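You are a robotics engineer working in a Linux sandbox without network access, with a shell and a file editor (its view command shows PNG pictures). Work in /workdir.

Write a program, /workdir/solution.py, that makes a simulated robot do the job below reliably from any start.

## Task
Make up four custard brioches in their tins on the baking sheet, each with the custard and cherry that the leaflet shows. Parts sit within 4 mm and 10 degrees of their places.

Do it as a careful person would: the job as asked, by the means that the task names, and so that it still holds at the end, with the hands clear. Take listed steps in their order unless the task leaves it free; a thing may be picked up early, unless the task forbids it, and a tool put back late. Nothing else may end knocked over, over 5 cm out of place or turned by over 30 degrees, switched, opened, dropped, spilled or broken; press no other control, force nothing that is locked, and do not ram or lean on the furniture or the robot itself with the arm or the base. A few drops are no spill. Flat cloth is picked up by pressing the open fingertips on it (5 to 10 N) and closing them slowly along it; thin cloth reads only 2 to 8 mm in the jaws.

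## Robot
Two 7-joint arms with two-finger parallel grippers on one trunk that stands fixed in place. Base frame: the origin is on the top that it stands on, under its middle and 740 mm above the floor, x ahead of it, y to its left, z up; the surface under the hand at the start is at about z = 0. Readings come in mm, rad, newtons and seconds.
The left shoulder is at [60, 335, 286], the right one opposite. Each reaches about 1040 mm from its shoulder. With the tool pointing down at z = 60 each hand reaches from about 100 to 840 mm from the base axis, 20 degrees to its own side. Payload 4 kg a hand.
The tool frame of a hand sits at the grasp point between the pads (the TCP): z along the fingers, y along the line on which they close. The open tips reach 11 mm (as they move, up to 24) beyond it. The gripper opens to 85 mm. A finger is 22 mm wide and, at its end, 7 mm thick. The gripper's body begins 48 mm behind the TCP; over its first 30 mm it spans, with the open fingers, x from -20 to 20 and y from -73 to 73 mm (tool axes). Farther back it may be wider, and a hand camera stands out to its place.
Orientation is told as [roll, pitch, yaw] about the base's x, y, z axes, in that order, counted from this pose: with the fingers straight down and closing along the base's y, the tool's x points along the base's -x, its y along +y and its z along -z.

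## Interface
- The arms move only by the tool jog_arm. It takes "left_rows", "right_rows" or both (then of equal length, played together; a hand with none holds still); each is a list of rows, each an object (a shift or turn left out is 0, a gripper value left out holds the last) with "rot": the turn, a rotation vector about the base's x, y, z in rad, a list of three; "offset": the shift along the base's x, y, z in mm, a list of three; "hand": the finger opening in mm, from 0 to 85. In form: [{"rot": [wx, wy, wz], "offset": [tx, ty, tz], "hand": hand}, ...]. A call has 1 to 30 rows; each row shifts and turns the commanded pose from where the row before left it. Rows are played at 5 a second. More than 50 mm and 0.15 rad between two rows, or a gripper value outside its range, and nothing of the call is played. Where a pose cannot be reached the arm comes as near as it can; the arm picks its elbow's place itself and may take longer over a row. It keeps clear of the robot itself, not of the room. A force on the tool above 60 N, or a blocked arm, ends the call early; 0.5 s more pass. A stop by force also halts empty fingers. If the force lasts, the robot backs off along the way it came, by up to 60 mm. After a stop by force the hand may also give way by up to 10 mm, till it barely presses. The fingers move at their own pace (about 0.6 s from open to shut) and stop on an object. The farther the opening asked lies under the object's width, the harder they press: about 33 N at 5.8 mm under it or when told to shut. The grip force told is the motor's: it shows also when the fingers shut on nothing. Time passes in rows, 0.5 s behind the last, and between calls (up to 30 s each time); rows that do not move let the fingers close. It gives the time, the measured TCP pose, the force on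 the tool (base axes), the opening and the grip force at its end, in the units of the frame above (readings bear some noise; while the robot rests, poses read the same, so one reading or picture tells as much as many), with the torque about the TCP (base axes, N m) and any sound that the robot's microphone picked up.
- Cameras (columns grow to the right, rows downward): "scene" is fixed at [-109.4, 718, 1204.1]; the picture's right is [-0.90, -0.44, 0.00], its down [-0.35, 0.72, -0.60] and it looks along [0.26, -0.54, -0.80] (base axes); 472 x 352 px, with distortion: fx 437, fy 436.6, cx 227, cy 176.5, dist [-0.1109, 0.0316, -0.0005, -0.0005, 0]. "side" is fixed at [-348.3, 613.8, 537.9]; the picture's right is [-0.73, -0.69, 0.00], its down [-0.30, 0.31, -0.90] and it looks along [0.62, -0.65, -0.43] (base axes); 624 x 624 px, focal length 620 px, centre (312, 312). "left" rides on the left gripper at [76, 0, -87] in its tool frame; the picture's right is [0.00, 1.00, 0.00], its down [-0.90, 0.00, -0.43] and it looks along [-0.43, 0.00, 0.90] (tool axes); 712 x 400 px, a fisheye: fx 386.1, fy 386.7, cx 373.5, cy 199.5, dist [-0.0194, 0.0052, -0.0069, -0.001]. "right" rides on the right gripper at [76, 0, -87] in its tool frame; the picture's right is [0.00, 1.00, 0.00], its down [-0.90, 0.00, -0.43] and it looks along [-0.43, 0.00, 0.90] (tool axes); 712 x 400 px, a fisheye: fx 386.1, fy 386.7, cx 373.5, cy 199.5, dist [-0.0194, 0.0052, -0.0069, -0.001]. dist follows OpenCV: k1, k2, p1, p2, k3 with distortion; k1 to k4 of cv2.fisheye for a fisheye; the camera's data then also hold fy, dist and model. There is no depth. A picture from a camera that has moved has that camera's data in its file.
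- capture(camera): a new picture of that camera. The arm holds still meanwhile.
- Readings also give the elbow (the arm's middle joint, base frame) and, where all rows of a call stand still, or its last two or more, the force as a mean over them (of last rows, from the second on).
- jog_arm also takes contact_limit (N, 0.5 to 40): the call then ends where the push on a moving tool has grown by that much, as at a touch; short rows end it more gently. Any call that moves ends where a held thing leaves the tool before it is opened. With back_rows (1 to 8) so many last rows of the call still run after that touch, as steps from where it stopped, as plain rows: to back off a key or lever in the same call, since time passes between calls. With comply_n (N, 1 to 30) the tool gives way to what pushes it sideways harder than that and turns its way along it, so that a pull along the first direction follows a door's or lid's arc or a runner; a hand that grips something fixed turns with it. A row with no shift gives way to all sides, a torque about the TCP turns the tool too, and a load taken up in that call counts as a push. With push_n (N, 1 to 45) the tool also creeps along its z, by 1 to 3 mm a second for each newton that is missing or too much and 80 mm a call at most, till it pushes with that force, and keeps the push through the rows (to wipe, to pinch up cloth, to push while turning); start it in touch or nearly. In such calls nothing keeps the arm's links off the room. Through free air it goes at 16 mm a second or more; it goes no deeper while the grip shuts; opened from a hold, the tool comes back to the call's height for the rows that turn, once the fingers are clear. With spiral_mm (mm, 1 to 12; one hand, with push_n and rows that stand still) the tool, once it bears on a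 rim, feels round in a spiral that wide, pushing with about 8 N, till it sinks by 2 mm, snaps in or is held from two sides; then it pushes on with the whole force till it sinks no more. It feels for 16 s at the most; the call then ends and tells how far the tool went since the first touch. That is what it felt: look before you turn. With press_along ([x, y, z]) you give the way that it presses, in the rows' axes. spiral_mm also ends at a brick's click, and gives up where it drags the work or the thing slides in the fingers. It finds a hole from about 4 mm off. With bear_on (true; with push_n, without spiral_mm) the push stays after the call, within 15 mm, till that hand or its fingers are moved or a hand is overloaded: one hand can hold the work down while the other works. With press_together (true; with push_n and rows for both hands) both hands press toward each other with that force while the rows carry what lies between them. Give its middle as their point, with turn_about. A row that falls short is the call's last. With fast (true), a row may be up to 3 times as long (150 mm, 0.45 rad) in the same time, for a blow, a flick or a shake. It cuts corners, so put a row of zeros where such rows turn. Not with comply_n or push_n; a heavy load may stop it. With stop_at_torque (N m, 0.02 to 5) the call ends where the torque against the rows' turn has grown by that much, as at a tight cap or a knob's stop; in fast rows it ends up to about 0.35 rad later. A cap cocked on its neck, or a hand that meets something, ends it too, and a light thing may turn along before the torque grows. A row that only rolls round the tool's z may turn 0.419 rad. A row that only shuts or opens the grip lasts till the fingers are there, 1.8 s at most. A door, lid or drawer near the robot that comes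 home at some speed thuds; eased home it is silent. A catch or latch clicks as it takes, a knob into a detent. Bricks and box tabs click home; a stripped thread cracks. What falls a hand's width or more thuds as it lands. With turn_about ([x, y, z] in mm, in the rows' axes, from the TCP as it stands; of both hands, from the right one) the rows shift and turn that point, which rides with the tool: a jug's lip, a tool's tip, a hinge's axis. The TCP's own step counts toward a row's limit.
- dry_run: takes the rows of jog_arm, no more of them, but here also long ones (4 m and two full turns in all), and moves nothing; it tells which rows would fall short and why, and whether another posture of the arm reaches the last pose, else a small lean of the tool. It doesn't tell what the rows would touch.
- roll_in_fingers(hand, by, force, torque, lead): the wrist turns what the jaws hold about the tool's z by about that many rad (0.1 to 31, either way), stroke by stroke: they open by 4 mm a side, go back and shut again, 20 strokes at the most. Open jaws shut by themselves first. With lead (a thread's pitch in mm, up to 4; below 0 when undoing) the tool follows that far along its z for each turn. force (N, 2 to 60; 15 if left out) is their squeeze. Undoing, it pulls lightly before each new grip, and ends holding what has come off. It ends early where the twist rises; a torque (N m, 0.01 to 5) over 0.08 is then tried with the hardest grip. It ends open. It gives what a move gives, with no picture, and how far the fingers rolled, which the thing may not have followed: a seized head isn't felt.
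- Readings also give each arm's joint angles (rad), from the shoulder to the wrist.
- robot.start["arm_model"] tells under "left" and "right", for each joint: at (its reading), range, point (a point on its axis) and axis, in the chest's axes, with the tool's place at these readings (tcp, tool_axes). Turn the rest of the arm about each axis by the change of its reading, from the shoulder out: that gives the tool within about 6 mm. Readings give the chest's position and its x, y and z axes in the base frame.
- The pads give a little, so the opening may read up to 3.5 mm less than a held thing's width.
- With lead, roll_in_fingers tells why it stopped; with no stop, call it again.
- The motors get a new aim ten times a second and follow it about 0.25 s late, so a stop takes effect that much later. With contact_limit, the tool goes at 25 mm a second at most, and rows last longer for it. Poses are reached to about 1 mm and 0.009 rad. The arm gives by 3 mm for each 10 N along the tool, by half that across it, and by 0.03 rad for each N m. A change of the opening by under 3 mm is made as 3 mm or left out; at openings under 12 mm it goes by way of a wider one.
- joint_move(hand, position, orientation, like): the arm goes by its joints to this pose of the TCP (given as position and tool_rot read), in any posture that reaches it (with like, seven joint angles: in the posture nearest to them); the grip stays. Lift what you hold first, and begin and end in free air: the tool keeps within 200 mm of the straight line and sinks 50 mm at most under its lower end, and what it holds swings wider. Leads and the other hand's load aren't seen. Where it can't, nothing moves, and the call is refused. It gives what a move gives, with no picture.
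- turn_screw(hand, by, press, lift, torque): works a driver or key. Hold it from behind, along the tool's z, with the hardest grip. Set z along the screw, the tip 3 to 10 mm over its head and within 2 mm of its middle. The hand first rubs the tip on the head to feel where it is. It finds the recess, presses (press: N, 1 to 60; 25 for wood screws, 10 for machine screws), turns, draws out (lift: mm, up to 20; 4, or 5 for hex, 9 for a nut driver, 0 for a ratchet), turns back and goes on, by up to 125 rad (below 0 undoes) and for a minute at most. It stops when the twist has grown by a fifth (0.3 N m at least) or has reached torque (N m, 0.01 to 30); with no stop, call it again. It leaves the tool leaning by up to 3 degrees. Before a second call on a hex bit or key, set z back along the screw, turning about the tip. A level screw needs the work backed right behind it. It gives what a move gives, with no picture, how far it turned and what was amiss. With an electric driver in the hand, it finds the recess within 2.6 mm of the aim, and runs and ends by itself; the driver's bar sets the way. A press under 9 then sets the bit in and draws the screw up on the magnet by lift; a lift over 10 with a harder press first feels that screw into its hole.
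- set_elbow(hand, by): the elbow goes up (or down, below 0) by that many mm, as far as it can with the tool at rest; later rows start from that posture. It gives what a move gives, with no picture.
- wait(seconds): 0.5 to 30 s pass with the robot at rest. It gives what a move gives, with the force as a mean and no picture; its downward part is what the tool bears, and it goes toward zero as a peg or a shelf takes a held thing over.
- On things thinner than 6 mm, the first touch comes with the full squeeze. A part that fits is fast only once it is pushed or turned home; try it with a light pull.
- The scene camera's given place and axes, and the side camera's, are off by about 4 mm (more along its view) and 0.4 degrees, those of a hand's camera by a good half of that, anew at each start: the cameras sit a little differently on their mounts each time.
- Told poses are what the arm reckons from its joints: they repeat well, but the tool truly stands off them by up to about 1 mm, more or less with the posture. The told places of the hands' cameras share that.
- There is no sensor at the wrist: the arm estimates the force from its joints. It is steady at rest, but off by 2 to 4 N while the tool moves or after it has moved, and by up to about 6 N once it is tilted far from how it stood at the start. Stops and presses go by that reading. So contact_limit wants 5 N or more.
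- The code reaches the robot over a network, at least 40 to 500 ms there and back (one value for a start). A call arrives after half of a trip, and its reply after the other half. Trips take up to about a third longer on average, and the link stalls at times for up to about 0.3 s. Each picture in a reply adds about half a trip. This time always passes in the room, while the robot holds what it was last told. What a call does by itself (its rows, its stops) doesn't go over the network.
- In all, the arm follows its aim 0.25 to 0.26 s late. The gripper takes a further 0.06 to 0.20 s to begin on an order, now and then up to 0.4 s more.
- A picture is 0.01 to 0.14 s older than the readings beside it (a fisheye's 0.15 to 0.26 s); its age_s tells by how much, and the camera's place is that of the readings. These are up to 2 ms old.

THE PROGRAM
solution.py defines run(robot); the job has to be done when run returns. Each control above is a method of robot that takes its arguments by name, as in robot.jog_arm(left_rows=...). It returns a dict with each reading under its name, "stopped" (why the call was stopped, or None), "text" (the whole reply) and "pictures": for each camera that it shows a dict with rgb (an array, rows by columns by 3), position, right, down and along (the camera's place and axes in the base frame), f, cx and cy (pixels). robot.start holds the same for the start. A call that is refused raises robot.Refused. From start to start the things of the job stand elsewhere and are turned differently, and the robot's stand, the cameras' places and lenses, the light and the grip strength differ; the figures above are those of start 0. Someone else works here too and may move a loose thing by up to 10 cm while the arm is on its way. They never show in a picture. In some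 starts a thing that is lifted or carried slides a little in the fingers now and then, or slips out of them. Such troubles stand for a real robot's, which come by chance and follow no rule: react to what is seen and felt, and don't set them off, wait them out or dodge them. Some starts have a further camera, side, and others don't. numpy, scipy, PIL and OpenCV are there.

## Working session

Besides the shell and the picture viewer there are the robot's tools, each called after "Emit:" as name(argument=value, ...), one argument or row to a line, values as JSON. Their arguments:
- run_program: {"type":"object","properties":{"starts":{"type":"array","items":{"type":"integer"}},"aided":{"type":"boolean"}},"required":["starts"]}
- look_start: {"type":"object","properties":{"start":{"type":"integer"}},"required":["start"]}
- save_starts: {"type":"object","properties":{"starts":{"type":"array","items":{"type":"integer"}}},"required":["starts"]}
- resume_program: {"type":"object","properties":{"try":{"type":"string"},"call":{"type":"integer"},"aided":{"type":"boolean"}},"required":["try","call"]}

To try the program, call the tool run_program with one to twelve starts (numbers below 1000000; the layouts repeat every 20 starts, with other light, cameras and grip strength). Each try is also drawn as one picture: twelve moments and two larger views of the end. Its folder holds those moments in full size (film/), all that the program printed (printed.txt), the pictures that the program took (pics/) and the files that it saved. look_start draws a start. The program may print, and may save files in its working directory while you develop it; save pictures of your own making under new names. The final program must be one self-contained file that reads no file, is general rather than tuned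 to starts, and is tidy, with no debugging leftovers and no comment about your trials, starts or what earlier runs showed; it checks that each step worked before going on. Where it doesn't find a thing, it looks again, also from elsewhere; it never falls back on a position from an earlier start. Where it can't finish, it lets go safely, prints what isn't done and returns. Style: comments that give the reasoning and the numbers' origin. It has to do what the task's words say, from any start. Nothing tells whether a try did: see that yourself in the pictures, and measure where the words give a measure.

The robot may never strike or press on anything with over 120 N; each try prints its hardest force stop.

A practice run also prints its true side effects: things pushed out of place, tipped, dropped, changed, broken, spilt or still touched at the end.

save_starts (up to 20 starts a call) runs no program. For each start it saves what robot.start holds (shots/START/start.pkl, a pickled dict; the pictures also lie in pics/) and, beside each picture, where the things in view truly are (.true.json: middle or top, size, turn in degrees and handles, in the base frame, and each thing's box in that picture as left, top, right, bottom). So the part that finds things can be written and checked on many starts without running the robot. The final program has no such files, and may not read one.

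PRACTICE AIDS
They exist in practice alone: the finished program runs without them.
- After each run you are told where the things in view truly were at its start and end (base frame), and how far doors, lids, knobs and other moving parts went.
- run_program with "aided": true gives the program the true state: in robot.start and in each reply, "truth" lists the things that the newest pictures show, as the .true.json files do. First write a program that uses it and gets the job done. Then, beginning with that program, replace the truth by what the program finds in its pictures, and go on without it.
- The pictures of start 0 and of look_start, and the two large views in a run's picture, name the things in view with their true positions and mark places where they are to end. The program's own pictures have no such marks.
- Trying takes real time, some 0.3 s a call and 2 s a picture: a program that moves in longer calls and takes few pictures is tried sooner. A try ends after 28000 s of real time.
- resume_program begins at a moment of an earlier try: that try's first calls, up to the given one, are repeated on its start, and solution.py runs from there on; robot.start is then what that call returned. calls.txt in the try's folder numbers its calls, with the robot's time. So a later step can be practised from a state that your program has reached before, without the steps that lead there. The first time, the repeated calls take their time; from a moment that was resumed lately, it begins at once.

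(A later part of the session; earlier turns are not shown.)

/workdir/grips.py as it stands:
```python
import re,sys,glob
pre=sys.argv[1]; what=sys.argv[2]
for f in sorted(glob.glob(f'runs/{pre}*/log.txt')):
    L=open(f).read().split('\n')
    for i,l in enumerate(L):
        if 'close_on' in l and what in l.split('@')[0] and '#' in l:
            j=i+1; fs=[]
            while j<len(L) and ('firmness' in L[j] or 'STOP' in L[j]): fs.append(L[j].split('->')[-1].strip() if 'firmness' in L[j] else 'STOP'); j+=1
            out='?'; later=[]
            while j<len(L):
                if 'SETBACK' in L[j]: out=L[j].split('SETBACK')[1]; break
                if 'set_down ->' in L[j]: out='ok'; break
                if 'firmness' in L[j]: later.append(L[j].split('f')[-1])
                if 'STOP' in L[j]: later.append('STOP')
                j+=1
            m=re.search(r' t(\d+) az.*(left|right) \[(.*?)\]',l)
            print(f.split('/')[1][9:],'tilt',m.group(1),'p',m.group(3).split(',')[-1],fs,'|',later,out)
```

Emit:
run_program(
  starts=[406,407,408,409,410,411,412,413,414,415,416,417],
  aided=true,
)

```text
start 406: the program ran to its end; ended at 1185 s after 880 calls; force stops 0; side effects: none; picture: runs/019_start406/film.png
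truly, at the start (base frame, mm): ringed baking sheet middle [345.0, -200.0, 19.0], turned -90.0 degrees; silver fluted tin middle [224.0, 78.0, 25.0], turned 1.0 degrees; hollowed dough ball middle [420.0, 3.0, 32.0], turned -103.0 degrees; set vanilla custard middle [491.0, -334.0, 23.0], turned 106.0 degrees; red candied cherry middle [300.0, -380.0, 21.0], turned -90.0 degrees; silver fluted tin middle [316.0, 109.0, 25.0], turned -99.0 degrees; hollowed dough ball middle [490.0, 49.0, 32.0], turned -91.0 degrees; set vanilla custard middle [388.0, -519.0, 23.0], turned 164.0 degrees; red candied cherry middle [240.0, -445.0, 21.0], turned -90.0 degrees; black fluted tin middle [402.0, 164.0, 25.0], turned 173.0 degrees; hollowed dough ball middle [297.0, -656.0, 32.0], turned 153.0 degrees; set chocolate custard middle [163.0, -326.0, 13.0], turned -90.0 degrees; green candied cherry middle [240.0, -380.0, 21.0], turned -90.0 degrees; black fluted tin middle [402.0, 281.0, 20.0], turned -9.0 degrees; hollowed dough ball middle [403.0, -659.0, 32.0], turned 81.0 degrees; set chocolate custard middle [502.0, -471.0, 23.0], turned -46.0 degrees
truly, at the end (base frame, mm): 
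Taking stock: the part has slipped out of the fingers.
Taking stock: the silver tin isn't where it was.
Taking stock: there is no way to grip the chocolate custard.
Taking stock: there is no way to grip the chocolate custard.
Taking stock: there is no way to grip the chocolate custard.
Taking stock: there is no way to grip the chocolate custard.
Taking stock: there is no way to grip the chocolate custard.
Taking stock: there is no way to grip the chocolate custard.
Not done: chocolate custard on ring 4, green cherry on ring 4.

start 407: the program ran to its end; ended at 1011 s after 766 calls; force stops 0; side effects: none; picture: runs/019_start407/film.png
truly, at the start (base frame, mm): ringed baking sheet middle [345.0, -200.0, 19.0], turned -90.0 degrees; silver fluted tin middle [234.0, 258.0, 25.0], turned 163.0 degrees; hollowed dough ball middle [243.0, -32.0, 32.0], turned -74.0 degrees; set vanilla custard middle [485.0, -400.0, 23.0], turned 177.0 degrees; red candied cherry middle [300.0, -380.0, 21.0], turned -90.0 degrees; silver fluted tin middle [470.0, 225.0, 25.0], turned -27.0 degrees; hollowed dough ball middle [509.0, 136.0, 32.0], turned 180.0 degrees; set vanilla custard middle [467.0, -611.0, 23.0], turned -169.0 degrees; red candied cherry middle [240.0, -445.0, 21.0], turned -90.0 degrees; black fluted tin middle [455.0, 42.0, 25.0], turned 93.0 degrees; hollowed dough ball middle [306.0, -536.0, 32.0], turned -19.0 degrees; set chocolate custard middle [343.0, -651.0, 23.0], turned -105.0 degrees; green candied cherry middle [240.0, -380.0, 21.0], turned -90.0 degrees; black fluted tin middle [168.0, -164.0, 19.0], turned -18.0 degrees; hollowed dough ball middle [363.0, -462.0, 32.0], turned 172.0 degrees; set chocolate custard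 middle [165.0, -431.0, 11.0], turned -12.0 degrees
truly, at the end (base frame, mm): ringed baking sheet middle [345.0, -200.0, 19.0], turned -90.0 degrees; silver fluted tin middle [295.0, -150.0, 29.0], turned 163.0 degrees; hollowed dough ball middle [295.0, -150.0, 39.0], turned -75.0 degrees; set vanilla custard middle [296.0, -150.0, 58.0], turned 176.0 degrees; red candied cherry middle [296.0, -150.0, 73.0], turned -89.0 degrees; silver fluted tin middle [394.0, -250.0, 29.0], turned -103.0 degrees; hollowed dough ball middle [395.0, -150.0, 39.0], turned 179.0 degrees; set vanilla custard middle [395.0, -250.0, 58.0], turned -170.0 degrees; red candied cherry middle [395.0, -250.0, 72.0], turned -91.0 degrees; black fluted tin middle [394.0, -150.0, 29.0], turned 93.0 degrees; hollowed dough ball middle [295.0, -250.0, 39.0], turned -17.0 degrees; set chocolate custard middle [296.0, -250.0, 58.0], turned -75.0 degrees; green candied cherry middle [394.0, -151.0, 73.0], turned -90.0 degrees; black fluted tin middle [295.0, -251.0, 29.0], turned -15.0 degrees; hollowed dough ball middle [394.0, -249.0, 39.0], turned 171.0 degrees; set chocolate custard middle [394.0, -150.0, 58.0], turned -13.0 degrees
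Not done: chocolate custard on ring 3, green cherry on ring 3.

start 408: the program ran to its end; ended at 1000 s after 819 calls; force stops 0; side effects: none; picture: runs/019_start408/film.png
truly, at the start (base frame, mm): ringed baking sheet middle [338.0, -151.0, 19.0], turned -90.0 degrees; silver fluted tin middle [230.0, 60.0, 25.0], turned -99.0 degrees; hollowed dough ball middle [485.0, 161.0, 32.0], turned 139.0 degrees; set vanilla custard middle [455.0, -368.0, 23.0], turned 25.0 degrees; red candied cherry middle [293.0, -331.0, 21.0], turned -90.0 degrees; silver fluted tin middle [354.0, 152.0, 25.0], turned 124.0 degrees; hollowed dough ball middle [224.0, 234.0, 32.0], turned 18.0 degrees; set vanilla custard middle [489.0, -415.0, 23.0], turned -111.0 degrees; red candied cherry middle [233.0, -396.0, 21.0], turned -90.0 degrees; black fluted tin middle [154.0, -19.0, 21.0], turned -37.0 degrees; hollowed dough ball middle [339.0, -636.0, 22.0], turned -176.0 degrees; set chocolate custard middle [438.0, -550.0, 23.0], turned 35.0 degrees; green candied cherry middle [233.0, -331.0, 21.0], turned -90.0 degrees; black fluted tin middle [453.0, 265.0, 25.0], turned -72.0 degrees; hollowed dough ball middle [243.0, -487.0, 32.0], turned 123.0 degrees; set chocolate custard middle [374.0, -424.0, 23.0], turned 14.0 degrees
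truly, at the end (base frame, mm): ringed baking sheet middle [338.0, -151.0, 19.0], turned -90.0 degrees; silver fluted tin middle [287.0, -101.0, 29.0], turned -100.0 degrees; hollowed dough ball middle [288.0, -101.0, 39.0], turned 138.0 degrees; set vanilla custard middle [288.0, -101.0, 58.0], turned 24.0 degrees; red candied cherry middle [289.0, -100.0, 72.0], turned -89.0 degrees; silver fluted tin middle [387.0, -200.0, 29.0], turned 125.0 degrees; hollowed dough ball middle [388.0, -100.0, 39.0], turned 16.0 degrees; set vanilla custard middle [389.0, -201.0, 58.0], turned -110.0 degrees; red candied cherry middle [389.0, -201.0, 72.0], turned -106.0 degrees; black fluted tin middle [288.0, -200.0, 29.0], turned -15.0 degrees; hollowed dough ball middle [287.0, -200.0, 39.0], turned -105.0 degrees; set chocolate custard middle [288.0, -201.0, 58.0], turned 66.0 degrees; green candied cherry middle [389.0, -102.0, 72.0], turned -95.0 degrees; black fluted tin middle [389.0, -101.0, 29.0], turned -73.0 degrees; hollowed dough ball middle [388.0, -200.0, 39.0], turned 123.0 degrees; set chocolate custard middle [388.0, -102.0, 58.0], turned 14.0 degrees
All four brioches are made up.

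start 409: the program ran to its end; ended at 919 s after 696 calls; force stops 0; side effects: none; picture: runs/019_start409/film.png
truly, at the start (base frame, mm): ringed baking sheet middle [345.0, -50.0, 19.0], turned -90.0 degrees; silver fluted tin middle [189.0, 278.0, 25.0], turned 94.0 degrees; hollowed dough ball middle [323.0, 139.0, 32.0], turned -56.0 degrees; set vanilla custard middle [445.0, -230.0, 23.0], turned -90.0 degrees; red candied cherry middle [300.0, -230.0, 21.0], turned -90.0 degrees; silver fluted tin middle [281.0, 424.0, 19.0], turned -97.0 degrees; hollowed dough ball middle [298.0, 249.0, 32.0], turned 18.0 degrees; set vanilla custard middle [373.0, -469.0, 23.0], turned -33.0 degrees; red candied cherry middle [240.0, -295.0, 21.0], turned -90.0 degrees; black fluted tin middle [287.0, 331.0, 25.0], turned -92.0 degrees; hollowed dough ball middle [220.0, -391.0, 32.0], turned 0.0 degrees; set chocolate custard middle [410.0, -523.0, 11.0], turned -6.0 degrees; green candied cherry middle [240.0, -230.0, 21.0], turned -90.0 degrees; black fluted tin middle [163.0, 102.0, 18.0], turned -166.0 degrees; hollowed dough ball middle [186.0, -216.0, 32.0], turned 108.0 degrees; set chocolate custard middle [428.0, -323.0, 23.0], turned 2.0 degrees
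truly, at the end (base frame, mm): ringed baking sheet middle [345.0, -50.0, 19.0], turned -90.0 degrees; silver fluted tin middle [294.0, 0.0, 29.0], turned 95.0 degrees; hollowed dough ball middle [296.0, -1.0, 39.0], turned -57.0 degrees; set vanilla custard middle [296.0, 1.0, 58.0], turned -90.0 degrees; red candied cherry middle [296.0, 1.0, 72.0], turned -89.0 degrees; silver fluted tin middle [395.0, -101.0, 29.0], turned -123.0 degrees; hollowed dough ball middle [394.0, 0.0, 39.0], turned 15.0 degrees; set vanilla custard middle [395.0, -100.0, 58.0], turned -33.0 degrees; red candied cherry middle [395.0, -100.0, 72.0], turned -89.0 degrees; black fluted tin middle [395.0, -1.0, 29.0], turned -90.0 degrees; hollowed dough ball middle [295.0, -100.0, 39.0], turned 16.0 degrees; set chocolate custard middle [296.0, -100.0, 58.0], turned -7.0 degrees; green candied cherry middle [395.0, 1.0, 72.0], turned -90.0 degrees; black fluted tin middle [295.0, -99.0, 29.0], turned -166.0 degrees; hollowed dough ball middle [396.0, -100.0, 39.0], turned 106.0 degrees; set chocolate custard middle [395.0, 1.0, 58.0], turned 1.0 degrees
Taking stock: the dough ball isn't where it was.
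Taking stock: the chocolate custard looks different each time.
Taking stock: the chocolate custard looks different each time.
All four brioches are made up.

start 410: the program ran to its end; ended at 709 s after 558 calls; force stops 0; side effects: none; picture: runs/019_start410/film.png
truly, at the start (base frame, mm): ringed baking sheet middle [345.0, -150.0, 19.0], turned -90.0 degrees; silver fluted tin middle [503.0, 242.0, 25.0], turned 134.0 degrees; hollowed dough ball middle [352.0, 241.0, 32.0], turned -171.0 degrees; set vanilla custard middle [469.0, -311.0, 23.0], turned 125.0 degrees; red candied cherry middle [300.0, -330.0, 21.0], turned -90.0 degrees; silver fluted tin middle [353.0, 16.0, 25.0], turned -107.0 degrees; hollowed dough ball middle [196.0, 197.0, 32.0], turned -134.0 degrees; set vanilla custard middle [231.0, -462.0, 23.0], turned -62.0 degrees; red candied cherry middle [240.0, -395.0, 21.0], turned -90.0 degrees; black fluted tin middle [456.0, 129.0, 25.0], turned -53.0 degrees; hollowed dough ball middle [440.0, -458.0, 32.0], turned 8.0 degrees; set chocolate custard middle [500.0, -436.0, 23.0], turned -23.0 degrees; green candied cherry middle [240.0, -330.0, 21.0], turned -90.0 degrees; black fluted tin middle [205.0, 72.0, 25.0], turned 90.0 degrees; hollowed dough ball middle [236.0, -542.0, 32.0], turned 50.0 degrees; set chocolate custard middle [317.0, -479.0, 23.0], turned -124.0 degrees
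truly, at the end (base frame, mm): ringed baking sheet middle [345.0, -150.0, 19.0], turned -90.0 degrees; silver fluted tin middle [395.0, -200.0, 29.0], turned 135.0 degrees; hollowed dough ball middle [395.0, -100.0, 39.0], turned -169.0 degrees; set vanilla custard middle [295.0, -100.0, 58.0], turned 125.0 degrees; red candied cherry middle [295.0, -101.0, 72.0], turned -89.0 degrees; silver fluted tin middle [295.0, -101.0, 29.0], turned -106.0 degrees; hollowed dough ball middle [296.0, -100.0, 39.0], turned -135.0 degrees; set vanilla custard middle [395.0, -201.0, 58.0], turned -63.0 degrees; red candied cherry middle [395.0, -201.0, 72.0], turned -108.0 degrees; black fluted tin middle [396.0, -100.0, 29.0], turned -53.0 degrees; hollowed dough ball middle [396.0, -201.0, 39.0], turned 9.0 degrees; set chocolate custard middle [395.0, -101.0, 58.0], turned -22.0 degrees; green candied cherry middle [395.0, -101.0, 72.0], turned -92.0 degrees; black fluted tin middle [295.0, -199.0, 29.0], turned 90.0 degrees; hollowed dough ball middle [295.0, -199.0, 39.0], turned 78.0 degrees; set chocolate custard middle [296.0, -200.0, 58.0], turned -94.0 degrees
All four brioches are made up.

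start 411: the program ran to its end; ended at 1068 s after 810 calls; force stops 0; side effects: none; picture: runs/019_start411/film.png
truly, at the start (base frame, mm): ringed baking sheet middle [345.0, -150.0, 19.0], turned -90.0 degrees; silver fluted tin middle [159.0, -150.0, 20.0], turned 71.0 degrees; hollowed dough ball middle [470.0, 229.0, 32.0], turned 117.0 degrees; set vanilla custard middle [485.0, -361.0, 23.0], turned 1.0 degrees; red candied cherry middle [300.0, -330.0, 21.0], turned -90.0 degrees; silver fluted tin middle [364.0, 324.0, 19.0], turned 90.0 degrees; hollowed dough ball middle [269.0, 211.0, 32.0], turned -2.0 degrees; set vanilla custard middle [499.0, -461.0, 23.0], turned 179.0 degrees; red candied cherry middle [240.0, -395.0, 21.0], turned -90.0 degrees; black fluted tin middle [164.0, 4.0, 18.0], turned 93.0 degrees; hollowed dough ball middle [359.0, -545.0, 32.0], turned -5.0 degrees; set chocolate custard middle [423.0, -289.0, 23.0], turned 73.0 degrees; green candied cherry middle [240.0, -330.0, 21.0], turned -90.0 degrees; black fluted tin middle [225.0, 127.0, 25.0], turned -35.0 degrees; hollowed dough ball middle [158.0, -344.0, 22.0], turned 117.0 degrees; set chocolate custard middle [490.0, -573.0, 23.0], turned -112.0 degrees
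truly, at the end (base frame, mm): ringed baking sheet middle [345.0, -150.0, 19.0], turned -90.0 degrees; silver fluted tin middle [295.0, -101.0, 29.0], turned 45.0 degrees; hollowed dough ball middle [394.0, -101.0, 39.0], turned 117.0 degrees; set vanilla custard middle [295.0, -100.0, 58.0], turned 1.0 degrees; red candied cherry middle [296.0, -101.0, 72.0], turned -90.0 degrees; silver fluted tin middle [394.0, -201.0, 29.0], turned -156.0 degrees; hollowed dough ball middle [296.0, -101.0, 39.0], turned -2.0 degrees; set vanilla custard middle [395.0, -200.0, 58.0], turned 178.0 degrees; red candied cherry middle [395.0, -200.0, 72.0], turned -89.0 degrees; black fluted tin middle [295.0, -201.0, 29.0], turned 95.0 degrees; hollowed dough ball middle [395.0, -200.0, 39.0], turned -6.0 degrees; set chocolate custard middle [395.0, -100.0, 58.0], turned 75.0 degrees; green candied cherry middle [396.0, -100.0, 73.0], turned -93.0 degrees; black fluted tin middle [395.0, -100.0, 29.0], turned -35.0 degrees; hollowed dough ball middle [296.0, -201.0, 39.0], turned 135.0 degrees; set chocolate custard middle [295.0, -201.0, 58.0], turned -110.0 degrees
Taking stock: the part has slipped out of the fingers.
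All four brioches are made up.

start 412: the program ran to its end; ended at 1009 s after 889 calls; force stops 0; side effects: none; picture: runs/019_start412/film.png
truly, at the start (base frame, mm): ringed baking sheet middle [331.0, -68.0, 19.0], turned -90.0 degrees; silver fluted tin middle [337.0, 219.0, 25.0], turned 32.0 degrees; hollowed dough ball middle [422.0, 333.0, 32.0], turned 156.0 degrees; set vanilla custard middle [488.0, -89.0, 23.0], turned -83.0 degrees; red candied cherry middle [287.0, -248.0, 21.0], turned -90.0 degrees; silver fluted tin middle [185.0, 282.0, 25.0], turned 62.0 degrees; hollowed dough ball middle [291.0, 356.0, 32.0], turned 23.0 degrees; set vanilla custard middle [369.0, -545.0, 11.0], turned -3.0 degrees; red candied cherry middle [228.0, -314.0, 21.0], turned -90.0 degrees; black fluted tin middle [266.0, 96.0, 25.0], turned -80.0 degrees; hollowed dough ball middle [370.0, -403.0, 32.0], turned 12.0 degrees; set chocolate custard middle [341.0, -482.0, 23.0], turned -162.0 degrees; green candied cherry middle [227.0, -249.0, 21.0], turned -90.0 degrees; black fluted tin middle [468.0, 225.0, 25.0], turned 167.0 degrees; hollowed dough ball middle [227.0, -432.0, 32.0], turned -81.0 degrees; set chocolate custard middle [480.0, -410.0, 23.0], turned -160.0 degrees
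truly, at the end (base frame, mm): ringed baking sheet middle [331.0, -68.0, 19.0], turned -90.0 degrees; silver fluted tin middle [281.0, -18.0, 29.0], turned 32.0 degrees; hollowed dough ball middle [381.0, -17.0, 39.0], turned 157.0 degrees; set vanilla custard middle [282.0, -19.0, 58.0], turned -82.0 degrees; red candied cherry middle [282.0, -19.0, 72.0], turned -90.0 degrees; silver fluted tin middle [380.0, -118.0, 29.0], turned 32.0 degrees; hollowed dough ball middle [282.0, -18.0, 39.0], turned 19.0 degrees; set vanilla custard middle [381.0, -118.0, 58.0], turned 27.0 degrees; red candied cherry middle [381.0, -118.0, 72.0], turned -74.0 degrees; black fluted tin middle [381.0, -18.0, 29.0], turned -78.0 degrees; hollowed dough ball middle [382.0, -118.0, 39.0], turned 14.0 degrees; set chocolate custard middle [281.0, -119.0, 58.0], turned -161.0 degrees; green candied cherry middle [381.0, -18.0, 72.0], turned -90.0 degrees; black fluted tin middle [283.0, -118.0, 29.0], turned 166.0 degrees; hollowed dough ball middle [282.0, -119.0, 39.0], turned -80.0 degrees; set chocolate custard middle [381.0, -18.0, 58.0], turned -159.0 degrees
Taking stock: the seat for the green cherry isn't as it was.
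Not done: green cherry on ring 4.

start 413: the program ran to its end; ended at 1180 s after 1090 calls; force stops 0; side effects: none; picture: runs/019_start413/film.png
truly, at the start (base frame, mm): ringed baking sheet middle [345.0, -100.0, 19.0], turned -90.0 degrees; silver fluted tin middle [337.0, 358.0, 25.0], turned 126.0 degrees; hollowed dough ball middle [447.0, 391.0, 22.0], turned 4.0 degrees; set vanilla custard middle [475.0, -260.0, 23.0], turned -114.0 degrees; red candied cherry middle [300.0, -280.0, 21.0], turned -90.0 degrees; silver fluted tin middle [315.0, 81.0, 25.0], turned 44.0 degrees; hollowed dough ball middle [211.0, 224.0, 32.0], turned -36.0 degrees; set vanilla custard middle [506.0, -444.0, 23.0], turned -113.0 degrees; red candied cherry middle [240.0, -345.0, 21.0], turned -90.0 degrees; black fluted tin middle [212.0, 316.0, 25.0], turned 63.0 degrees; hollowed dough ball middle [406.0, -591.0, 22.0], turned -58.0 degrees; set chocolate custard middle [165.0, -367.0, 13.0], turned 96.0 degrees; green candied cherry middle [240.0, -280.0, 21.0], turned -90.0 degrees; black fluted tin middle [457.0, 258.0, 25.0], turned 89.0 degrees; hollowed dough ball middle [150.0, -289.0, 22.0], turned -146.0 degrees; set chocolate custard middle [392.0, -416.0, 23.0], turned 34.0 degrees
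truly, at the end (base frame, mm): ringed baking sheet middle [345.0, -100.0, 19.0], turned -90.0 degrees; silver fluted tin middle [396.0, -149.0, 29.0], turned 128.0 degrees; hollowed dough ball middle [396.0, -50.0, 39.0], turned -15.0 degrees; set vanilla custard middle [295.0, -50.0, 58.0], turned -113.0 degrees; red candied cherry middle [295.0, -50.0, 72.0], turned -92.0 degrees; silver fluted tin middle [295.0, -50.0, 29.0], turned 45.0 degrees; hollowed dough ball middle [295.0, -50.0, 39.0], turned -36.0 degrees; set vanilla custard middle [396.0, -150.0, 58.0], turned -112.0 degrees; red candied cherry middle [395.0, -151.0, 73.0], turned -91.0 degrees; black fluted tin middle [295.0, -151.0, 29.0], turned 93.0 degrees; hollowed dough ball middle [296.0, -150.0, 39.0], turned -74.0 degrees; set chocolate custard middle [295.0, -149.0, 58.0], turned 165.0 degrees; green candied cherry middle [395.0, -50.0, 72.0], turned -89.0 degrees; black fluted tin middle [395.0, -50.0, 29.0], turned 88.0 degrees; hollowed dough ball middle [397.0, -149.0, 39.0], turned -105.0 degrees; set chocolate custard middle [395.0, -50.0, 58.0], turned 34.0 degrees
Taking stock: the seat for the dough ball isn't as it was.
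Taking stock: the dough ball isn't where it was.
Taking stock: the dough ball isn't where it was.
Taking stock: there is no way to grip the chocolate custard.
Taking stock: there is no way to grip the chocolate custard.
Taking stock: the green cherry doesn't sit right.
All four brioches are made up.

start 414: the program ran to its end; ended at 896 s after 747 calls; force stops 0; side effects: none; picture: runs/019_start414/film.png
truly, at the start (base frame, mm): ringed baking sheet middle [345.0, 0.0, 19.0], turned -90.0 degrees; silver fluted tin middle [197.0, 356.0, 25.0], turned 59.0 degrees; hollowed dough ball middle [411.0, 441.0, 32.0], turned 76.0 degrees; set vanilla custard middle [491.0, 4.0, 23.0], turned 133.0 degrees; red candied cherry middle [300.0, -180.0, 21.0], turned -90.0 degrees; silver fluted tin middle [217.0, 448.0, 25.0], turned -154.0 degrees; hollowed dough ball middle [186.0, 216.0, 32.0], turned 101.0 degrees; set vanilla custard middle [427.0, -141.0, 23.0], turned -149.0 degrees; red candied cherry middle [240.0, -245.0, 21.0], turned -90.0 degrees; black fluted tin middle [270.0, 246.0, 25.0], turned -45.0 degrees; hollowed dough ball middle [333.0, -338.0, 32.0], turned -131.0 degrees; set chocolate custard middle [239.0, -458.0, 23.0], turned 17.0 degrees; green candied cherry middle [240.0, -180.0, 21.0], turned -90.0 degrees; black fluted tin middle [449.0, 237.0, 25.0], turned -113.0 degrees; hollowed dough ball middle [158.0, -227.0, 22.0], turned 36.0 degrees; set chocolate custard middle [149.0, 24.0, 13.0], turned -90.0 degrees
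truly, at the end (base frame, mm): 
Taking stock: there is no way to grip the chocolate custard.
Taking stock: there is no way to grip the chocolate custard.
Taking stock: there is no way to grip the chocolate custard.
Taking stock: there is no way to grip the chocolate custard.
Taking stock: there is no way to grip the chocolate custard.
Taking stock: there is no way to grip the chocolate custard.
Taking stock: there is no way to grip the chocolate custard.
Not done: chocolate custard on ring 4, green cherry on ring 4.

start 415: the program ran to its end; ended at 835 s after 741 calls; force stops 0; side effects: none; picture: runs/019_start415/film.png
truly, at the start (base frame, mm): ringed baking sheet middle [339.0, 3.0, 19.0], turned -91.0 degrees; silver fluted tin middle [393.0, 478.0, 19.0], turned 118.0 degrees; hollowed dough ball middle [218.0, 214.0, 32.0], turned 76.0 degrees; set vanilla custard middle [463.0, 144.0, 23.0], turned -51.0 degrees; red candied cherry middle [292.0, -176.0, 21.0], turned -91.0 degrees; silver fluted tin middle [314.0, 262.0, 25.0], turned 164.0 degrees; hollowed dough ball middle [528.0, 311.0, 21.0], turned -99.0 degrees; set vanilla custard middle [295.0, -367.0, 23.0], turned 15.0 degrees; red candied cherry middle [231.0, -240.0, 21.0], turned -91.0 degrees; black fluted tin middle [190.0, 335.0, 25.0], turned -131.0 degrees; hollowed dough ball middle [259.0, -486.0, 22.0], turned 55.0 degrees; set chocolate custard middle [361.0, -155.0, 23.0], turned -157.0 degrees; green candied cherry middle [232.0, -175.0, 21.0], turned -91.0 degrees; black fluted tin middle [425.0, 337.0, 25.0], turned 53.0 degrees; hollowed dough ball middle [390.0, -452.0, 32.0], turned -174.0 degrees; set chocolate custard middle [406.0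, -387.0, 23.0], turned -113.0 degrees
truly, at the end (base frame, mm): ringed baking sheet middle [339.0, 3.0, 19.0], turned -91.0 degrees; silver fluted tin middle [389.0, -47.0, 29.0], turned 84.0 degrees; hollowed dough ball middle [288.0, 54.0, 39.0], turned 75.0 degrees; set vanilla custard middle [288.0, 54.0, 58.0], turned -51.0 degrees; red candied cherry middle [287.0, 54.0, 72.0], turned -91.0 degrees; silver fluted tin middle [290.0, 53.0, 29.0], turned 165.0 degrees; hollowed dough ball middle [390.0, 52.0, 39.0], turned -165.0 degrees; set vanilla custard middle [388.0, -46.0, 58.0], turned 17.0 degrees; red candied cherry middle [388.0, -46.0, 72.0], turned -90.0 degrees; black fluted tin middle [289.0, -47.0, 29.0], turned -103.0 degrees; hollowed dough ball middle [288.0, -47.0, 39.0], turned 75.0 degrees; set chocolate custard middle [389.0, 51.0, 58.0], turned -157.0 degrees; green candied cherry middle [389.0, 51.0, 72.0], turned -93.0 degrees; black fluted tin middle [390.0, 52.0, 29.0], turned 52.0 degrees; hollowed dough ball middle [389.0, -47.0, 39.0], turned -173.0 degrees; set chocolate custard middle [288.0, -46.0, 58.0], turned -112.0 degrees
Taking stock: the vanilla custard doesn't sit right.
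Taking stock: the vanilla custard isn't where it was.
All four brioches are made up.

start 416: the program ran to its end; ended at 803 s after 727 calls; force stops 0; side effects: none; picture: runs/019_start416/film.png
truly, at the start (base frame, mm): ringed baking sheet middle [321.0, 8.0, 19.0], turned -91.0 degrees; silver fluted tin middle [167.0, 52.0, 25.0], turned -8.0 degrees; hollowed dough ball middle [511.0, 329.0, 21.0], turned -149.0 degrees; set vanilla custard middle [433.0, -169.0, 23.0], turned -95.0 degrees; red candied cherry middle [272.0, -171.0, 21.0], turned -91.0 degrees; silver fluted tin middle [211.0, 412.0, 25.0], turned 83.0 degrees; hollowed dough ball middle [322.0, 181.0, 32.0], turned 129.0 degrees; set vanilla custard middle [337.0, -403.0, 23.0], turned -74.0 degrees; red candied cherry middle [211.0, -235.0, 21.0], turned -91.0 degrees; black fluted tin middle [171.0, 242.0, 25.0], turned -61.0 degrees; hollowed dough ball middle [270.0, -430.0, 32.0], turned 27.0 degrees; set chocolate custard middle [383.0, -502.0, 11.0], turned -66.0 degrees; green candied cherry middle [212.0, -170.0, 21.0], turned -91.0 degrees; black fluted tin middle [294.0, 347.0, 25.0], turned 131.0 degrees; hollowed dough ball middle [401.0, -301.0, 32.0], turned -49.0 degrees; set chocolate custard middle [329.0, -314.0, 23.0], turned 80.0 degrees
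truly, at the end (base frame, mm): ringed baking sheet middle [321.0, 8.0, 19.0], turned -91.0 degrees; silver fluted tin middle [271.0, 58.0, 29.0], turned -6.0 degrees; hollowed dough ball middle [270.0, -41.0, 39.0], turned 135.0 degrees; set vanilla custard middle [271.0, 58.0, 58.0], turned -95.0 degrees; red candied cherry middle [271.0, 59.0, 72.0], turned -91.0 degrees; silver fluted tin middle [368.0, -43.0, 29.0], turned 40.0 degrees; hollowed dough ball middle [271.0, 58.0, 39.0], turned 130.0 degrees; set vanilla custard middle [369.0, -44.0, 58.0], turned -74.0 degrees; red candied cherry middle [369.0, -44.0, 72.0], turned -91.0 degrees; black fluted tin middle [372.0, 57.0, 29.0], turned -61.0 degrees; hollowed dough ball middle [372.0, 56.0, 39.0], turned 27.0 degrees; set chocolate custard middle [383.0, -502.0, 11.0], turned -66.0 degrees; green candied cherry middle [372.0, 57.0, 72.0], turned -90.0 degrees; black fluted tin middle [270.0, -42.0, 29.0], turned 132.0 degrees; hollowed dough ball middle [370.0, -43.0, 39.0], turned -50.0 degrees; set chocolate custard middle [372.0, 57.0, 58.0], turned 78.0 degrees
Taking stock: the silver tin isn't where it was.
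Taking stock: the dough ball isn't where it was.
Taking stock: there is no way to grip the chocolate custard.
Taking stock: there is no way to grip the chocolate custard.
Taking stock: there is no way to grip the chocolate custard.
Taking stock: there is no way to grip the chocolate custard.
Taking stock: there is no way to grip the chocolate custard.
Taking stock: there is no way to grip the chocolate custard.
Taking stock: there is no way to grip the chocolate custard.
Taking stock: there is no way to grip the chocolate custard.
Not done: chocolate custard on ring 4, green cherry on ring 4.

start 417: the program ran to its end; ended at 788 s after 588 calls; force stops 0; side effects: none; picture: runs/019_start417/film.png
truly, at the start (base frame, mm): ringed baking sheet middle [335.0, -139.0, 19.0], turned -89.0 degrees; silver fluted tin middle [314.0, 47.0, 25.0], turned 104.0 degrees; hollowed dough ball middle [332.0, 270.0, 32.0], turned 81.0 degrees; set vanilla custard middle [468.0, -340.0, 23.0], turned 105.0 degrees; red candied cherry middle [294.0, -320.0, 21.0], turned -89.0 degrees; silver fluted tin middle [338.0, 142.0, 25.0], turned 79.0 degrees; hollowed dough ball middle [183.0, 8.0, 32.0], turned -97.0 degrees; set vanilla custard middle [460.0, -536.0, 23.0], turned -46.0 degrees; red candied cherry middle [235.0, -387.0, 21.0], turned -89.0 degrees; black fluted tin middle [219.0, 231.0, 25.0], turned 122.0 degrees; hollowed dough ball middle [322.0, -483.0, 32.0], turned 40.0 degrees; set chocolate custard middle [217.0, -425.0, 23.0], turned -96.0 degrees; green candied cherry middle [234.0, -322.0, 21.0], turned -89.0 degrees; black fluted tin middle [515.0, 193.0, 20.0], turned 149.0 degrees; hollowed dough ball middle [226.0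, -505.0, 32.0], turned -29.0 degrees; set chocolate custard middle [298.0, -579.0, 23.0], turned 108.0 degrees
truly, at the end (base frame, mm): ringed baking sheet middle [335.0, -139.0, 19.0], turned -89.0 degrees; silver fluted tin middle [283.0, -91.0, 29.0], turned 105.0 degrees; hollowed dough ball middle [384.0, -89.0, 39.0], turned 79.0 degrees; set vanilla custard middle [284.0, -91.0, 58.0], turned 105.0 degrees; red candied cherry middle [284.0, -91.0, 72.0], turned -89.0 degrees; silver fluted tin middle [385.0, -188.0, 29.0], turned 77.0 degrees; hollowed dough ball middle [283.0, -90.0, 39.0], turned -99.0 degrees; set vanilla custard middle [385.0, -189.0, 58.0], turned -45.0 degrees; red candied cherry middle [385.0, -189.0, 72.0], turned -103.0 degrees; black fluted tin middle [382.0, -89.0, 29.0], turned 123.0 degrees; hollowed dough ball middle [386.0, -189.0, 39.0], turned 43.0 degrees; set chocolate custard middle [383.0, -88.0, 58.0], turned -96.0 degrees; green candied cherry middle [383.0, -89.0, 72.0], turned 62.0 degrees; black fluted tin middle [286.0, -189.0, 29.0], turned -165.0 degrees; hollowed dough ball middle [286.0, -190.0, 39.0], turned 16.0 degrees; set chocolate custard middle [287.0, -190.0, 58.0], turned 138.0 degrees
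Taking stock: the silver tin isn't where it was.
Taking stock: the part has slipped out of the fingers.
All four brioches are made up.
```

```bash
cd /workdir
python3 grips.py 019 dough | cut -c1-170; grep -h "END" runs/019_*/log.txt
```

```text
406 tilt 0 p  0.0 ['w47.3 f0.47', 'w46.4 f0.70', 'STOP', 'w46.8 f0.28', 'w46.4 f0.73', 'w45.6 f1.35'] | [] ok
406 tilt 0 p  0.0 ['w46.1 f1.80'] | [] ok
406 tilt 0 p  0.0 ['w47.3 f0.90'] | ['STOP', '0.08', '0.10']  the part has slipped out of the fingers
406 tilt 0 p  0.0 ['w46.8 f0.55', 'w46.8 f0.35', 'w44.9 f1.80'] | [] ok
406 tilt 62 p  0.45 ['w46.4 f0.35', 'w46.8 f0.60', 'w46.8 f0.35', 'w46.1 f0.85', 'STOP', 'w46.1 f0.72', 'w45.2 f1.10'] | [] ok
406 tilt 0 p  0.0 ['w46.4 f0.53', 'w46.8 f0.35', 'w46.8 f0.28', 'w46.1 f0.55', 'w44.9 f1.45'] | [] ok
407 tilt 0 p  0.0 ['w47.1 f0.22', 'w46.5 f0.53', 'w46.5 f0.50', 'STOP', 'w46.0 f0.35', 'STOP', 'w46.0 f0.55', 'w45.3 f1.18'] | [] ok
407 tilt 0 p  0.0 ['w46.7 f0.72', 'STOP', 'w46.5 f0.68', 'w46.7 f0.88', 'w46.5 f1.05'] | [] ok
407 tilt 0 p  0.0 ['STOP', 'w46.7 f1.18'] | [] ok
407 tilt 0 p  0.0 ['w46.7 f0.60', 'w45.3 f1.65'] | [] ok
408 tilt 0 p  0.0 ['w47.2 f0.65', 'w46.4 f0.75', 'STOP', 'w46.8 f0.38', 'w46.4 f0.92'] | [] ok
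408 tilt 0 p  0.15 ['w46.8 f1.07'] | ['0.72'] ok
408 tilt 0 p  0.0 ['w46.8 f0.50', 'STOP', 'w46.8 f0.23', 'w46.4 f0.82', 'STOP', 'w46.8 f0.35', 'w45.4 f1.70'] | [] ok
408 tilt 63 p  0.6 ['w46.4 f0.45', 'w46.8 f0.35', 'w46.8 f0.28', 'w46.1 f0.60', 'w45.7 f1.10'] | ['STOP'] ok
408 tilt 0 p  0.0 ['w47.2 f0.52', 'w46.4 f0.33', 'w44.6 f1.55'] | [] ok
409 tilt 0 p  0.0 ['w45.6 f2.00'] | [] ok
409 tilt 0 p  0.0 ['w46.7 f0.55', 'STOP', 'w46.7 f0.17', 'w46.0 f0.68', 'w46.4 f0.75', 'w45.6 f1.18'] | [] ok
409 tilt 0 p  0.0 ['w47.1 f0.25', 'w46.4 f0.57', 'w46.7 f0.78', 'w46.0 f0.73', 'STOP', 'w45.6 f1.50'] | [] ok
409 tilt 0 p  -0.15 ['w46.7 f0.57', 'w46.7 f0.45', 'w46.0 f0.78', 'w46.4 f0.85', 'w45.6 f1.15'] | [] ok
410 tilt 0 p  0.0 ['w46.7 f0.68', 'w46.7 f0.55', 'w46.0 f0.62', 'STOP', 'w46.0 f0.60', 'w44.9 f1.35'] | [] ok
410 tilt 0 p  0.0 ['w47.1 f0.88', 'w46.7 f1.07'] | ['0.57'] ok
410 tilt 0 p  0.0 ['w46.7 f0.85', 'STOP', 'w46.7 f0.27', 'w46.5 f0.80', 'STOP', 'w46.5 f1.17'] | [] ok
410 tilt 0 p  0.15 ['w45.5 f1.23'] | [] ok
411 tilt 0 p  0.0 ['w47.2 f1.53'] | [] ok
411 tilt 0 p  0.0 ['w47.2 f0.62', 'w46.9 f1.25'] | ['0.85'] ok
411 tilt 0 p  0.0 ['w47.2 f1.02'] | [] ok
411 tilt 62 p  0.6 ['w46.9 f0.82', 'w47.2 f1.12'] | [] ok
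411 tilt 65 p  -0.3 ['w46.5 f0.28', 'w46.9 f0.62', 'w46.9 f0.42', 'w46.5 f0.85', 'w45.5 f0.97'] | [] ok
411 tilt 0 p  0.0 ['w46.9 f0.40', 'w46.9 f0.25', 'w47.2 f0.45', 'w46.5 f0.55', 'w45.8 f0.70', 'w45.5 f1.05'] | [] ok
412 tilt 0 p  0.15 ['w45.2 f1.70'] | ['STOP'] ok
412 tilt 0 p  0.0 ['w46.8 f0.53', 'w46.8 f0.47', 'w46.1 f0.78', 'w46.3 f0.67', 'w45.6 f0.93'] | [] ok
412 tilt 0 p  0.0 ['STOP', 'w46.3 f0.20', 'w46.8 f0.62', 'w45.2 f1.72'] | [] ok
412 tilt 0 p  0.15 ['w46.8 f1.15'] | [] ok
413 tilt 0 p  0.0 ['w47.3 f0.93'] | [] ok
413 tilt 62 p  0.6 ['w47.3 f0.82', 'w46.7 f0.80', 'w47.3 f1.05'] | ['0.75'] ok
413 tilt 65 p  -0.45 ['w46.7 f0.53', 'w46.7 f0.30', 'w46.4 f0.53', 'STOP', 'w46.4 f0.50', 'w45.5 f0.97'] | [] ok
413 tilt 0 p  0.0 ['w47.3 f0.40', 'w46.4 f0.53', 'w46.7 f0.30', 'w46.1 f0.68', 'w45.5 f1.18'] | []  the seat for the dough ball isn't as it was
413 tilt 0 p  0.0 ['w46.7 f0.47', 'w46.7 f0.50', 'w46.4 f0.45', 'STOP', 'w46.1 f0.45', 'w45.5 f1.07'] | ['0.88'] ok
413 tilt 62 p  0.6 ['w46.4 f0.50', 'w46.7 f0.45', 'w46.7 f0.23', 'w46.4 f0.42', 'w45.5 f0.92'] | ['0.62'] ok
413 tilt 0 p  0.0 ['w46.7 f0.38', 'w46.7 f0.43', 'w46.4 f0.65', 'STOP', 'w46.4 f0.67', 'w46.1 f0.75', 'w45.5 f1.20'] | [] ok
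413 tilt 65 p  0.6 ['w46.7 f0.82', 'w47.3 f0.62', 'w46.4 f0.72', 'w46.1 f0.82', 'w44.7 f1.75'] | ['STOP'] ok
413 tilt 0 p  0.0 ['w46.7 f0.62', 'w47.3 f0.65', 'w46.4 f0.85', 'w46.1 f0.97'] | [] ok
414 tilt 0 p  0.0 ['w47.4 f0.48', 'w46.4 f0.90', 'w46.4 f0.77', 'w45.1 f1.70'] | [] ok
414 tilt 0 p  0.0 ['w47.4 f0.48', 'w46.4 f0.70', 'w46.7 f1.10', 'w46.7 f0.40'] | ['0.20'] ok
414 tilt 0 p  0.0 ['w47.4 f0.47', 'w46.4 f0.73', 'w46.4 f0.45', 'w46.1 f0.75', 'STOP', 'w45.4 f0.17', 'w45.1 f0.88', 'w44.8 f1.73'] | [] ok
414 tilt 61 p  0.15 ['w46.4 f0.53', 'w46.7 f0.50', 'w46.7 f0.65', 'w46.1 f0.78', 'w45.4 f0.73', 'w44.5 f1.55'] | [] ok
414 tilt 0 p  0.0 ['w46.4 f0.47', 'w46.7 f0.45', 'w46.7 f0.52', 'w46.1 f0.60', 'STOP', 'w45.4 f0.65', 'w45.1 f1.15'] | [] ok
415 tilt 0 p  0.0 ['w46.3 f0.68', 'w46.8 f0.35', 'w46.8 f0.45', 'w46.1 f0.55', 'w44.9 f1.75'] | [] ok
415 tilt 0 p  0.0 ['w46.8 f0.70', 'w46.8 f1.00'] | ['0.33', '0.50'] ok
415 tilt 65 p  -0.3 ['w47.3 f0.25', 'w46.3 f0.50', 'w46.3 f0.25', 'w44.4 f1.38'] | [] ok
415 tilt 0 p  0.0 ['w46.3 f0.17', 'w46.8 f0.25', 'w46.8 f0.28', 'w46.1 f0.52', 'STOP', 'w46.1 f0.65', 'w45.1 f1.10'] | [] ok
415 tilt 64 p  0.6 ['w46.3 f0.58', 'w46.8 f0.20', 'w46.8 f0.33', 'w46.1 f0.57', 'STOP', 'w45.6 f0.33', 'w44.9 f1.00'] | [] ok
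415 tilt 0 p  0.0 ['w46.8 f0.10', 'w47.3 f0.40', 'w46.3 f0.55', 'w46.3 f0.40', 'w45.6 f0.60', 'w45.1 f1.18'] | ['0.62'] ok
416 tilt 0 p  0.0 ['w46.8 f1.00'] | ['0.65'] ok
416 tilt 0 p  0.0 ['w46.8 f0.90'] | [] ok
416 tilt 0 p  0.15 ['w46.8 f1.32', 'w46.8 f0.73'] | [] ok
416 tilt 65 p  -0.3 ['w46.4 f0.10', 'w46.8 f0.55', 'w46.8 f0.57', 'w46.1 f0.72', 'w44.5 f1.65'] | [] ok
416 tilt 0 p  0.0 ['w47.2 f0.45', 'w46.4 f0.45', 'w46.4 f0.57', 'w45.5 f0.77', 'w43.9 f1.90'] | [] ok
417 tilt 0 p  0.0 ['STOP', 'w47.2 f0.85', 'w45.1 f1.90'] | [] ok
417 tilt 0 p  0.0 ['w46.8 f0.60', 'w46.8 f0.70', 'w46.0 f1.05'] | ['0.73'] ok
417 tilt 0 p  0.0 ['w47.2 f0.53', 'w46.4 f0.62', 'w46.8 f0.82', 'w46.0 f0.95'] | ['0.68', '0.72'] ok
417 tilt 0 p  0.15 ['w46.8 f0.57', 'w47.2 f0.95', 'w46.8 f0.05'] | []  the part has slipped out of the fingers
417 tilt 0 p  0.15 ['w47.2 f0.80', 'w46.4 f0.85', 'w46.8 f1.05'] | [] ok
END calls 880 pics 128 time 1185.1 cpu 92.001183464
END calls 766 pics 176 time 1010.7 cpu 120.512258175
END calls 819 pics 93 time 1000.4 cpu 77.474277255
END calls 696 pics 94 time 918.4 cpu 62.662671248
END calls 558 pics 65 time 709.4 cpu 49.892041294
END calls 810 pics 98 time 1067.7 cpu 71.863262784
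END calls 889 pics 98 time 1008.7 cpu 66.642046268
END calls 1090 pics 141 time 1180.4 cpu 100.903376572
END calls 747 pics 112 time 895.5 cpu 70.251933919
END calls 741 pics 88 time 835.4 cpu 59.679119178
END calls 727 pics 130 time 802.8 cpu 130.145523462
END calls 588 pics 78 time 787.6 cpu 66.395868412
```

```bash
cd /workdir && echo 407; tail -45 runs/019_start407/log.txt | cut -c1-220; echo 412; grep -n -B12 -A40 "SETBACK" runs/019_start412/log.txt | cut -c1-220 | head -80
```

```text
407
#596 t772 advance 2
 #596 t772 park
 #598 t779 survey
   refit_sheet -> 0.79 [344.9, -200.8] -0.1
  survey -> True
#623 t805 advance 2
 #623 t805 park
 #623 t805 survey
   refit_sheet -> 0.65 [344.3, -200.5] 0.1
  survey -> True
#642 t835 advance 2
 #642 t835 park
 #642 t835 survey
   refit_sheet -> 0.76 [344.8, -200.9] -0.1
  survey -> True
#667 t868 advance 2
 #667 t868 park
 #667 t868 survey
   refit_sheet -> 0.64 [344.4, -200.7] -0.1
  survey -> True
#686 t896 advance 2
 #686 t896 park
 #686 t896 survey
   refit_sheet -> 0.78 [345.2, -200.7] -0.0
  survey -> True
#711 t927 advance 2
 #711 t927 park
 #711 t927 survey
   refit_sheet -> 0.66 [344.7, -200.5] -0.1
  survey -> True
#730 t957 advance 2
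 #730 t957 park
 #730 t957 survey
   refit_sheet -> 0.74 [344.5, -200.8] -0.0
  survey -> True
#755 t989 check_sheet
  refit_sheet -> 0.87 [344.6, -200.1] 0.1
  check_top -> True red cherry n3 off [1.3, -0.1] s0.95 tilt 1.4 s0.95 [true err [-0.1, -0.3, -1.0] tilt 7]
  check_top -> True red cherry n3 off [-0.2, -0.1] s0.95 tilt 1.9 s0.95 [true err [-0.5, -0.1, 0.0] tilt 0]
  check_top -> True dough ball n3 off [-0.4, -0.3] s0.71 tilt 0.6 s0.71 [true err [-0.9, -0.3, -0.5] tilt 0]
  check_top -> True green cherry n3 off [1.4, 0.1] s0.95 tilt 1.1 s0.95 [true err [-97.9, -99.2, -1.0] tilt 8]
  refresh ->  lacking {'chocolate': 1, 'green': 1}
#764 t1004 finish
 #764 t1004 park
END calls 766 pics 176 time 1010.7 cpu 120.512258175
412
238-   check_top -> True red cherry n1 off [1.6, -0.4] s0.89 tilt 4.1 s0.93 [true err [1.0, -0.5, 0.0] tilt 0]
239-#481 t574 advance 2
240- #481 t574 take green cherry@[229.3, -249.6, 20.3] t0 az-173 s0.95 green cherry@[380.3, -18.1, 72.0] t0 az0 s0.00 True
241-   refresh -> green cherry@[228.1, -249.9, 20.3] t0 az134 s0.97 [true err [1.1, -0.9, -0.7] tilt 0] lacking {}
242-  #487 t581 close_on green cherry@[228.1, -249.9, 20.3] t0 az134 s0.97 left [228.05, -249.91, 40.91, -0.52, 0.0] o44 c0.4
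243-    firmness -> w18.3 f0.23
244-    firmness -> w18.1 f1.70
245-   close_on -> w18.1 f1.4
246- #500 t598 leave 2 True
247-   measure_load -> load [-0.3, 0.0, 20.1] [0.0, -0.0, -1.0] seen [0.2, -0.3, 19.2] s0.97 w18.1 f1.6 TRUE [0.1, -0.1, 21.1] tilt 0 vs 0
248-   refit_sheet -> 0.80 [331.4, -68.1] -0.6
249-   check_top -> False chocolate custard n1 off [1.0, 0.0] s0.57 tilt 8.2 s0.61 [true err [2.0, -0.7, -0.0] tilt 0]
250:  !! SETBACK the seat for the green cherry isn't as it was
251-#505 t601 recover 2
252- #505 t601 leave 2 False
253-   measure_load -> load [0.1, 0.0, 19.6] [0.0, -0.0, -1.0] seen [0.7, -0.1, 18.7] s0.97 w18.1 f1.8 TRUE [0.7, 0.4, 20.4] tilt 0 vs 0
254-   refresh ->  lacking {}
255-  #510 t605 set_down left [222.98, -251.69, 40.44, -0.52, 0.0] o44 c0.0
256-   set_down -> miss [0.02, -0.51, -0.54, -0.0, 0.0]
257- #518 t616 check_sheet
258-   refit_sheet -> 0.87 [331.6, -68.9] 0.1
259-   check_top -> True red cherry n3 off [1.2, -0.1] s0.89 tilt 2.1 s0.90 [true err [0.8, 0.0, -0.0] tilt 0]
260-   check_top -> True red cherry n3 off [-0.4, -0.0] s0.88 tilt 1.2 s0.90 [true err [0.3, -0.9, 0.0] tilt 0]
261-   check_top -> True chocolate custard n3 off [-0.1, -0.4] s0.66 tilt 0.5 s0.65 [true err [0.5, -1.2, -0.0] tilt 0]
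262-   check_top -> True chocolate custard n3 off [-0.2, -0.5] s0.55 tilt 2.0 s0.56 [true err [0.4, -0.4, -0.0] tilt 0]
263-   refresh ->  lacking {}
264-#528 t623 advance 2
265- #528 t623 take green cherry@[222.9, -251.7, 20.3] t0 az0 s0.97 green cherry@[381.5, -18.8, 72.0] t0 az0 s0.00 True
266-   refresh -> green cherry@[223.7, -252.5, 20.3] t0 az143 s0.97 [true err [1.7, -0.5, -0.7] tilt 0] lacking {}
267-  #533 t630 close_on green cherry@[223.7, -252.5, 20.3] t0 az143 s0.97 left [223.74, -252.49, 40.91, -0.52, 0.0] o44 c0.4
268-    firmness -> w18.3 f0.90
269-   close_on -> w18.3 f1.4
270- #541 t641 leave 2 True
271-   measure_load -> load [1.4, 0.0, 19.5] [0.01, -0.0, -1.0] seen [2.0, 0.0, 18.9] s0.97 w18.3 f0.6 TRUE [2.1, 0.3, 20.4] tilt 1 vs 0
272-   refit_sheet -> 0.96 [331.7, -68.3] -0.0
273-   check_top -> True chocolate custard n1 off [0.3, -0.3] s0.59 tilt 2.7 s0.59 [true err [1.0, -0.6, 0.0] tilt 0]
274-  #547 t645 set_down left [382.98, -19.07, 94.47, -0.52, 0.01] o44 c0.3
275-   set_down -> miss [0.12, 0.47, -0.77, -0.0, -0.01]
276-   check_top -> True green cherry n1 off [-0.1, -0.3] s0.86 tilt 4.6 s0.90 [true err [0.6, -0.6, 0.0] tilt 0]
277-#555 t653 advance 3
278- #555 t653 take green cherry@[287.7, -314.4, 20.3] t0 az-50 s0.86 green cherry@[281.6, -118.3, 72.0] t0 az0 s0.00 True
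279-   refresh -> green cherry@[288.1, -315.6, 20.3] t0 az117 s0.94 [true err [-92.9, -297.6, -51.7] tilt 0] lacking {}
280-  #561 t660 close_on green cherry@[288.1, -315.6, 20.3] t0 az117 s0.94 left [286.53, -312.89, 40.68, -1.05, -0.15] o44 c0.8
281-    firmness -> w18.3 f0.80
282-   close_on -> w18.3 f1.0
283- #569 t671 leave 3 True
284-   firmness -> w18.3 f0.38
285-   measure_load -> load [1.2, 0.0, 18.2] [-0.15, -0.0, -0.99] seen [1.2, -0.3, 18.2] s0.93 w18.3 f0.5 TRUE [79.6, 136.4, 30.8] tilt 0 vs 0
286-   refit_sheet -> 0.94 [331.9, -69.7] -0.1
287-   check_top -> True chocolate custard n1 off [-0.1, -1.1] s0.66 tilt 2.6 s0.63 [true err [0.7, -1.7, -0.0] tilt 0]
288-   firmness -> w18.3 f0.45
289-   measure_load -> load [1.8, 0.0, 17.3] [-0.15, -0.0, -0.99] seen [2.2, -0.3, 16.4] s0.96 w18.3 f0.4 TRUE [244.3, 229.6, -16.7] tilt 0 vs 0
290-   refresh ->  lacking {}
```

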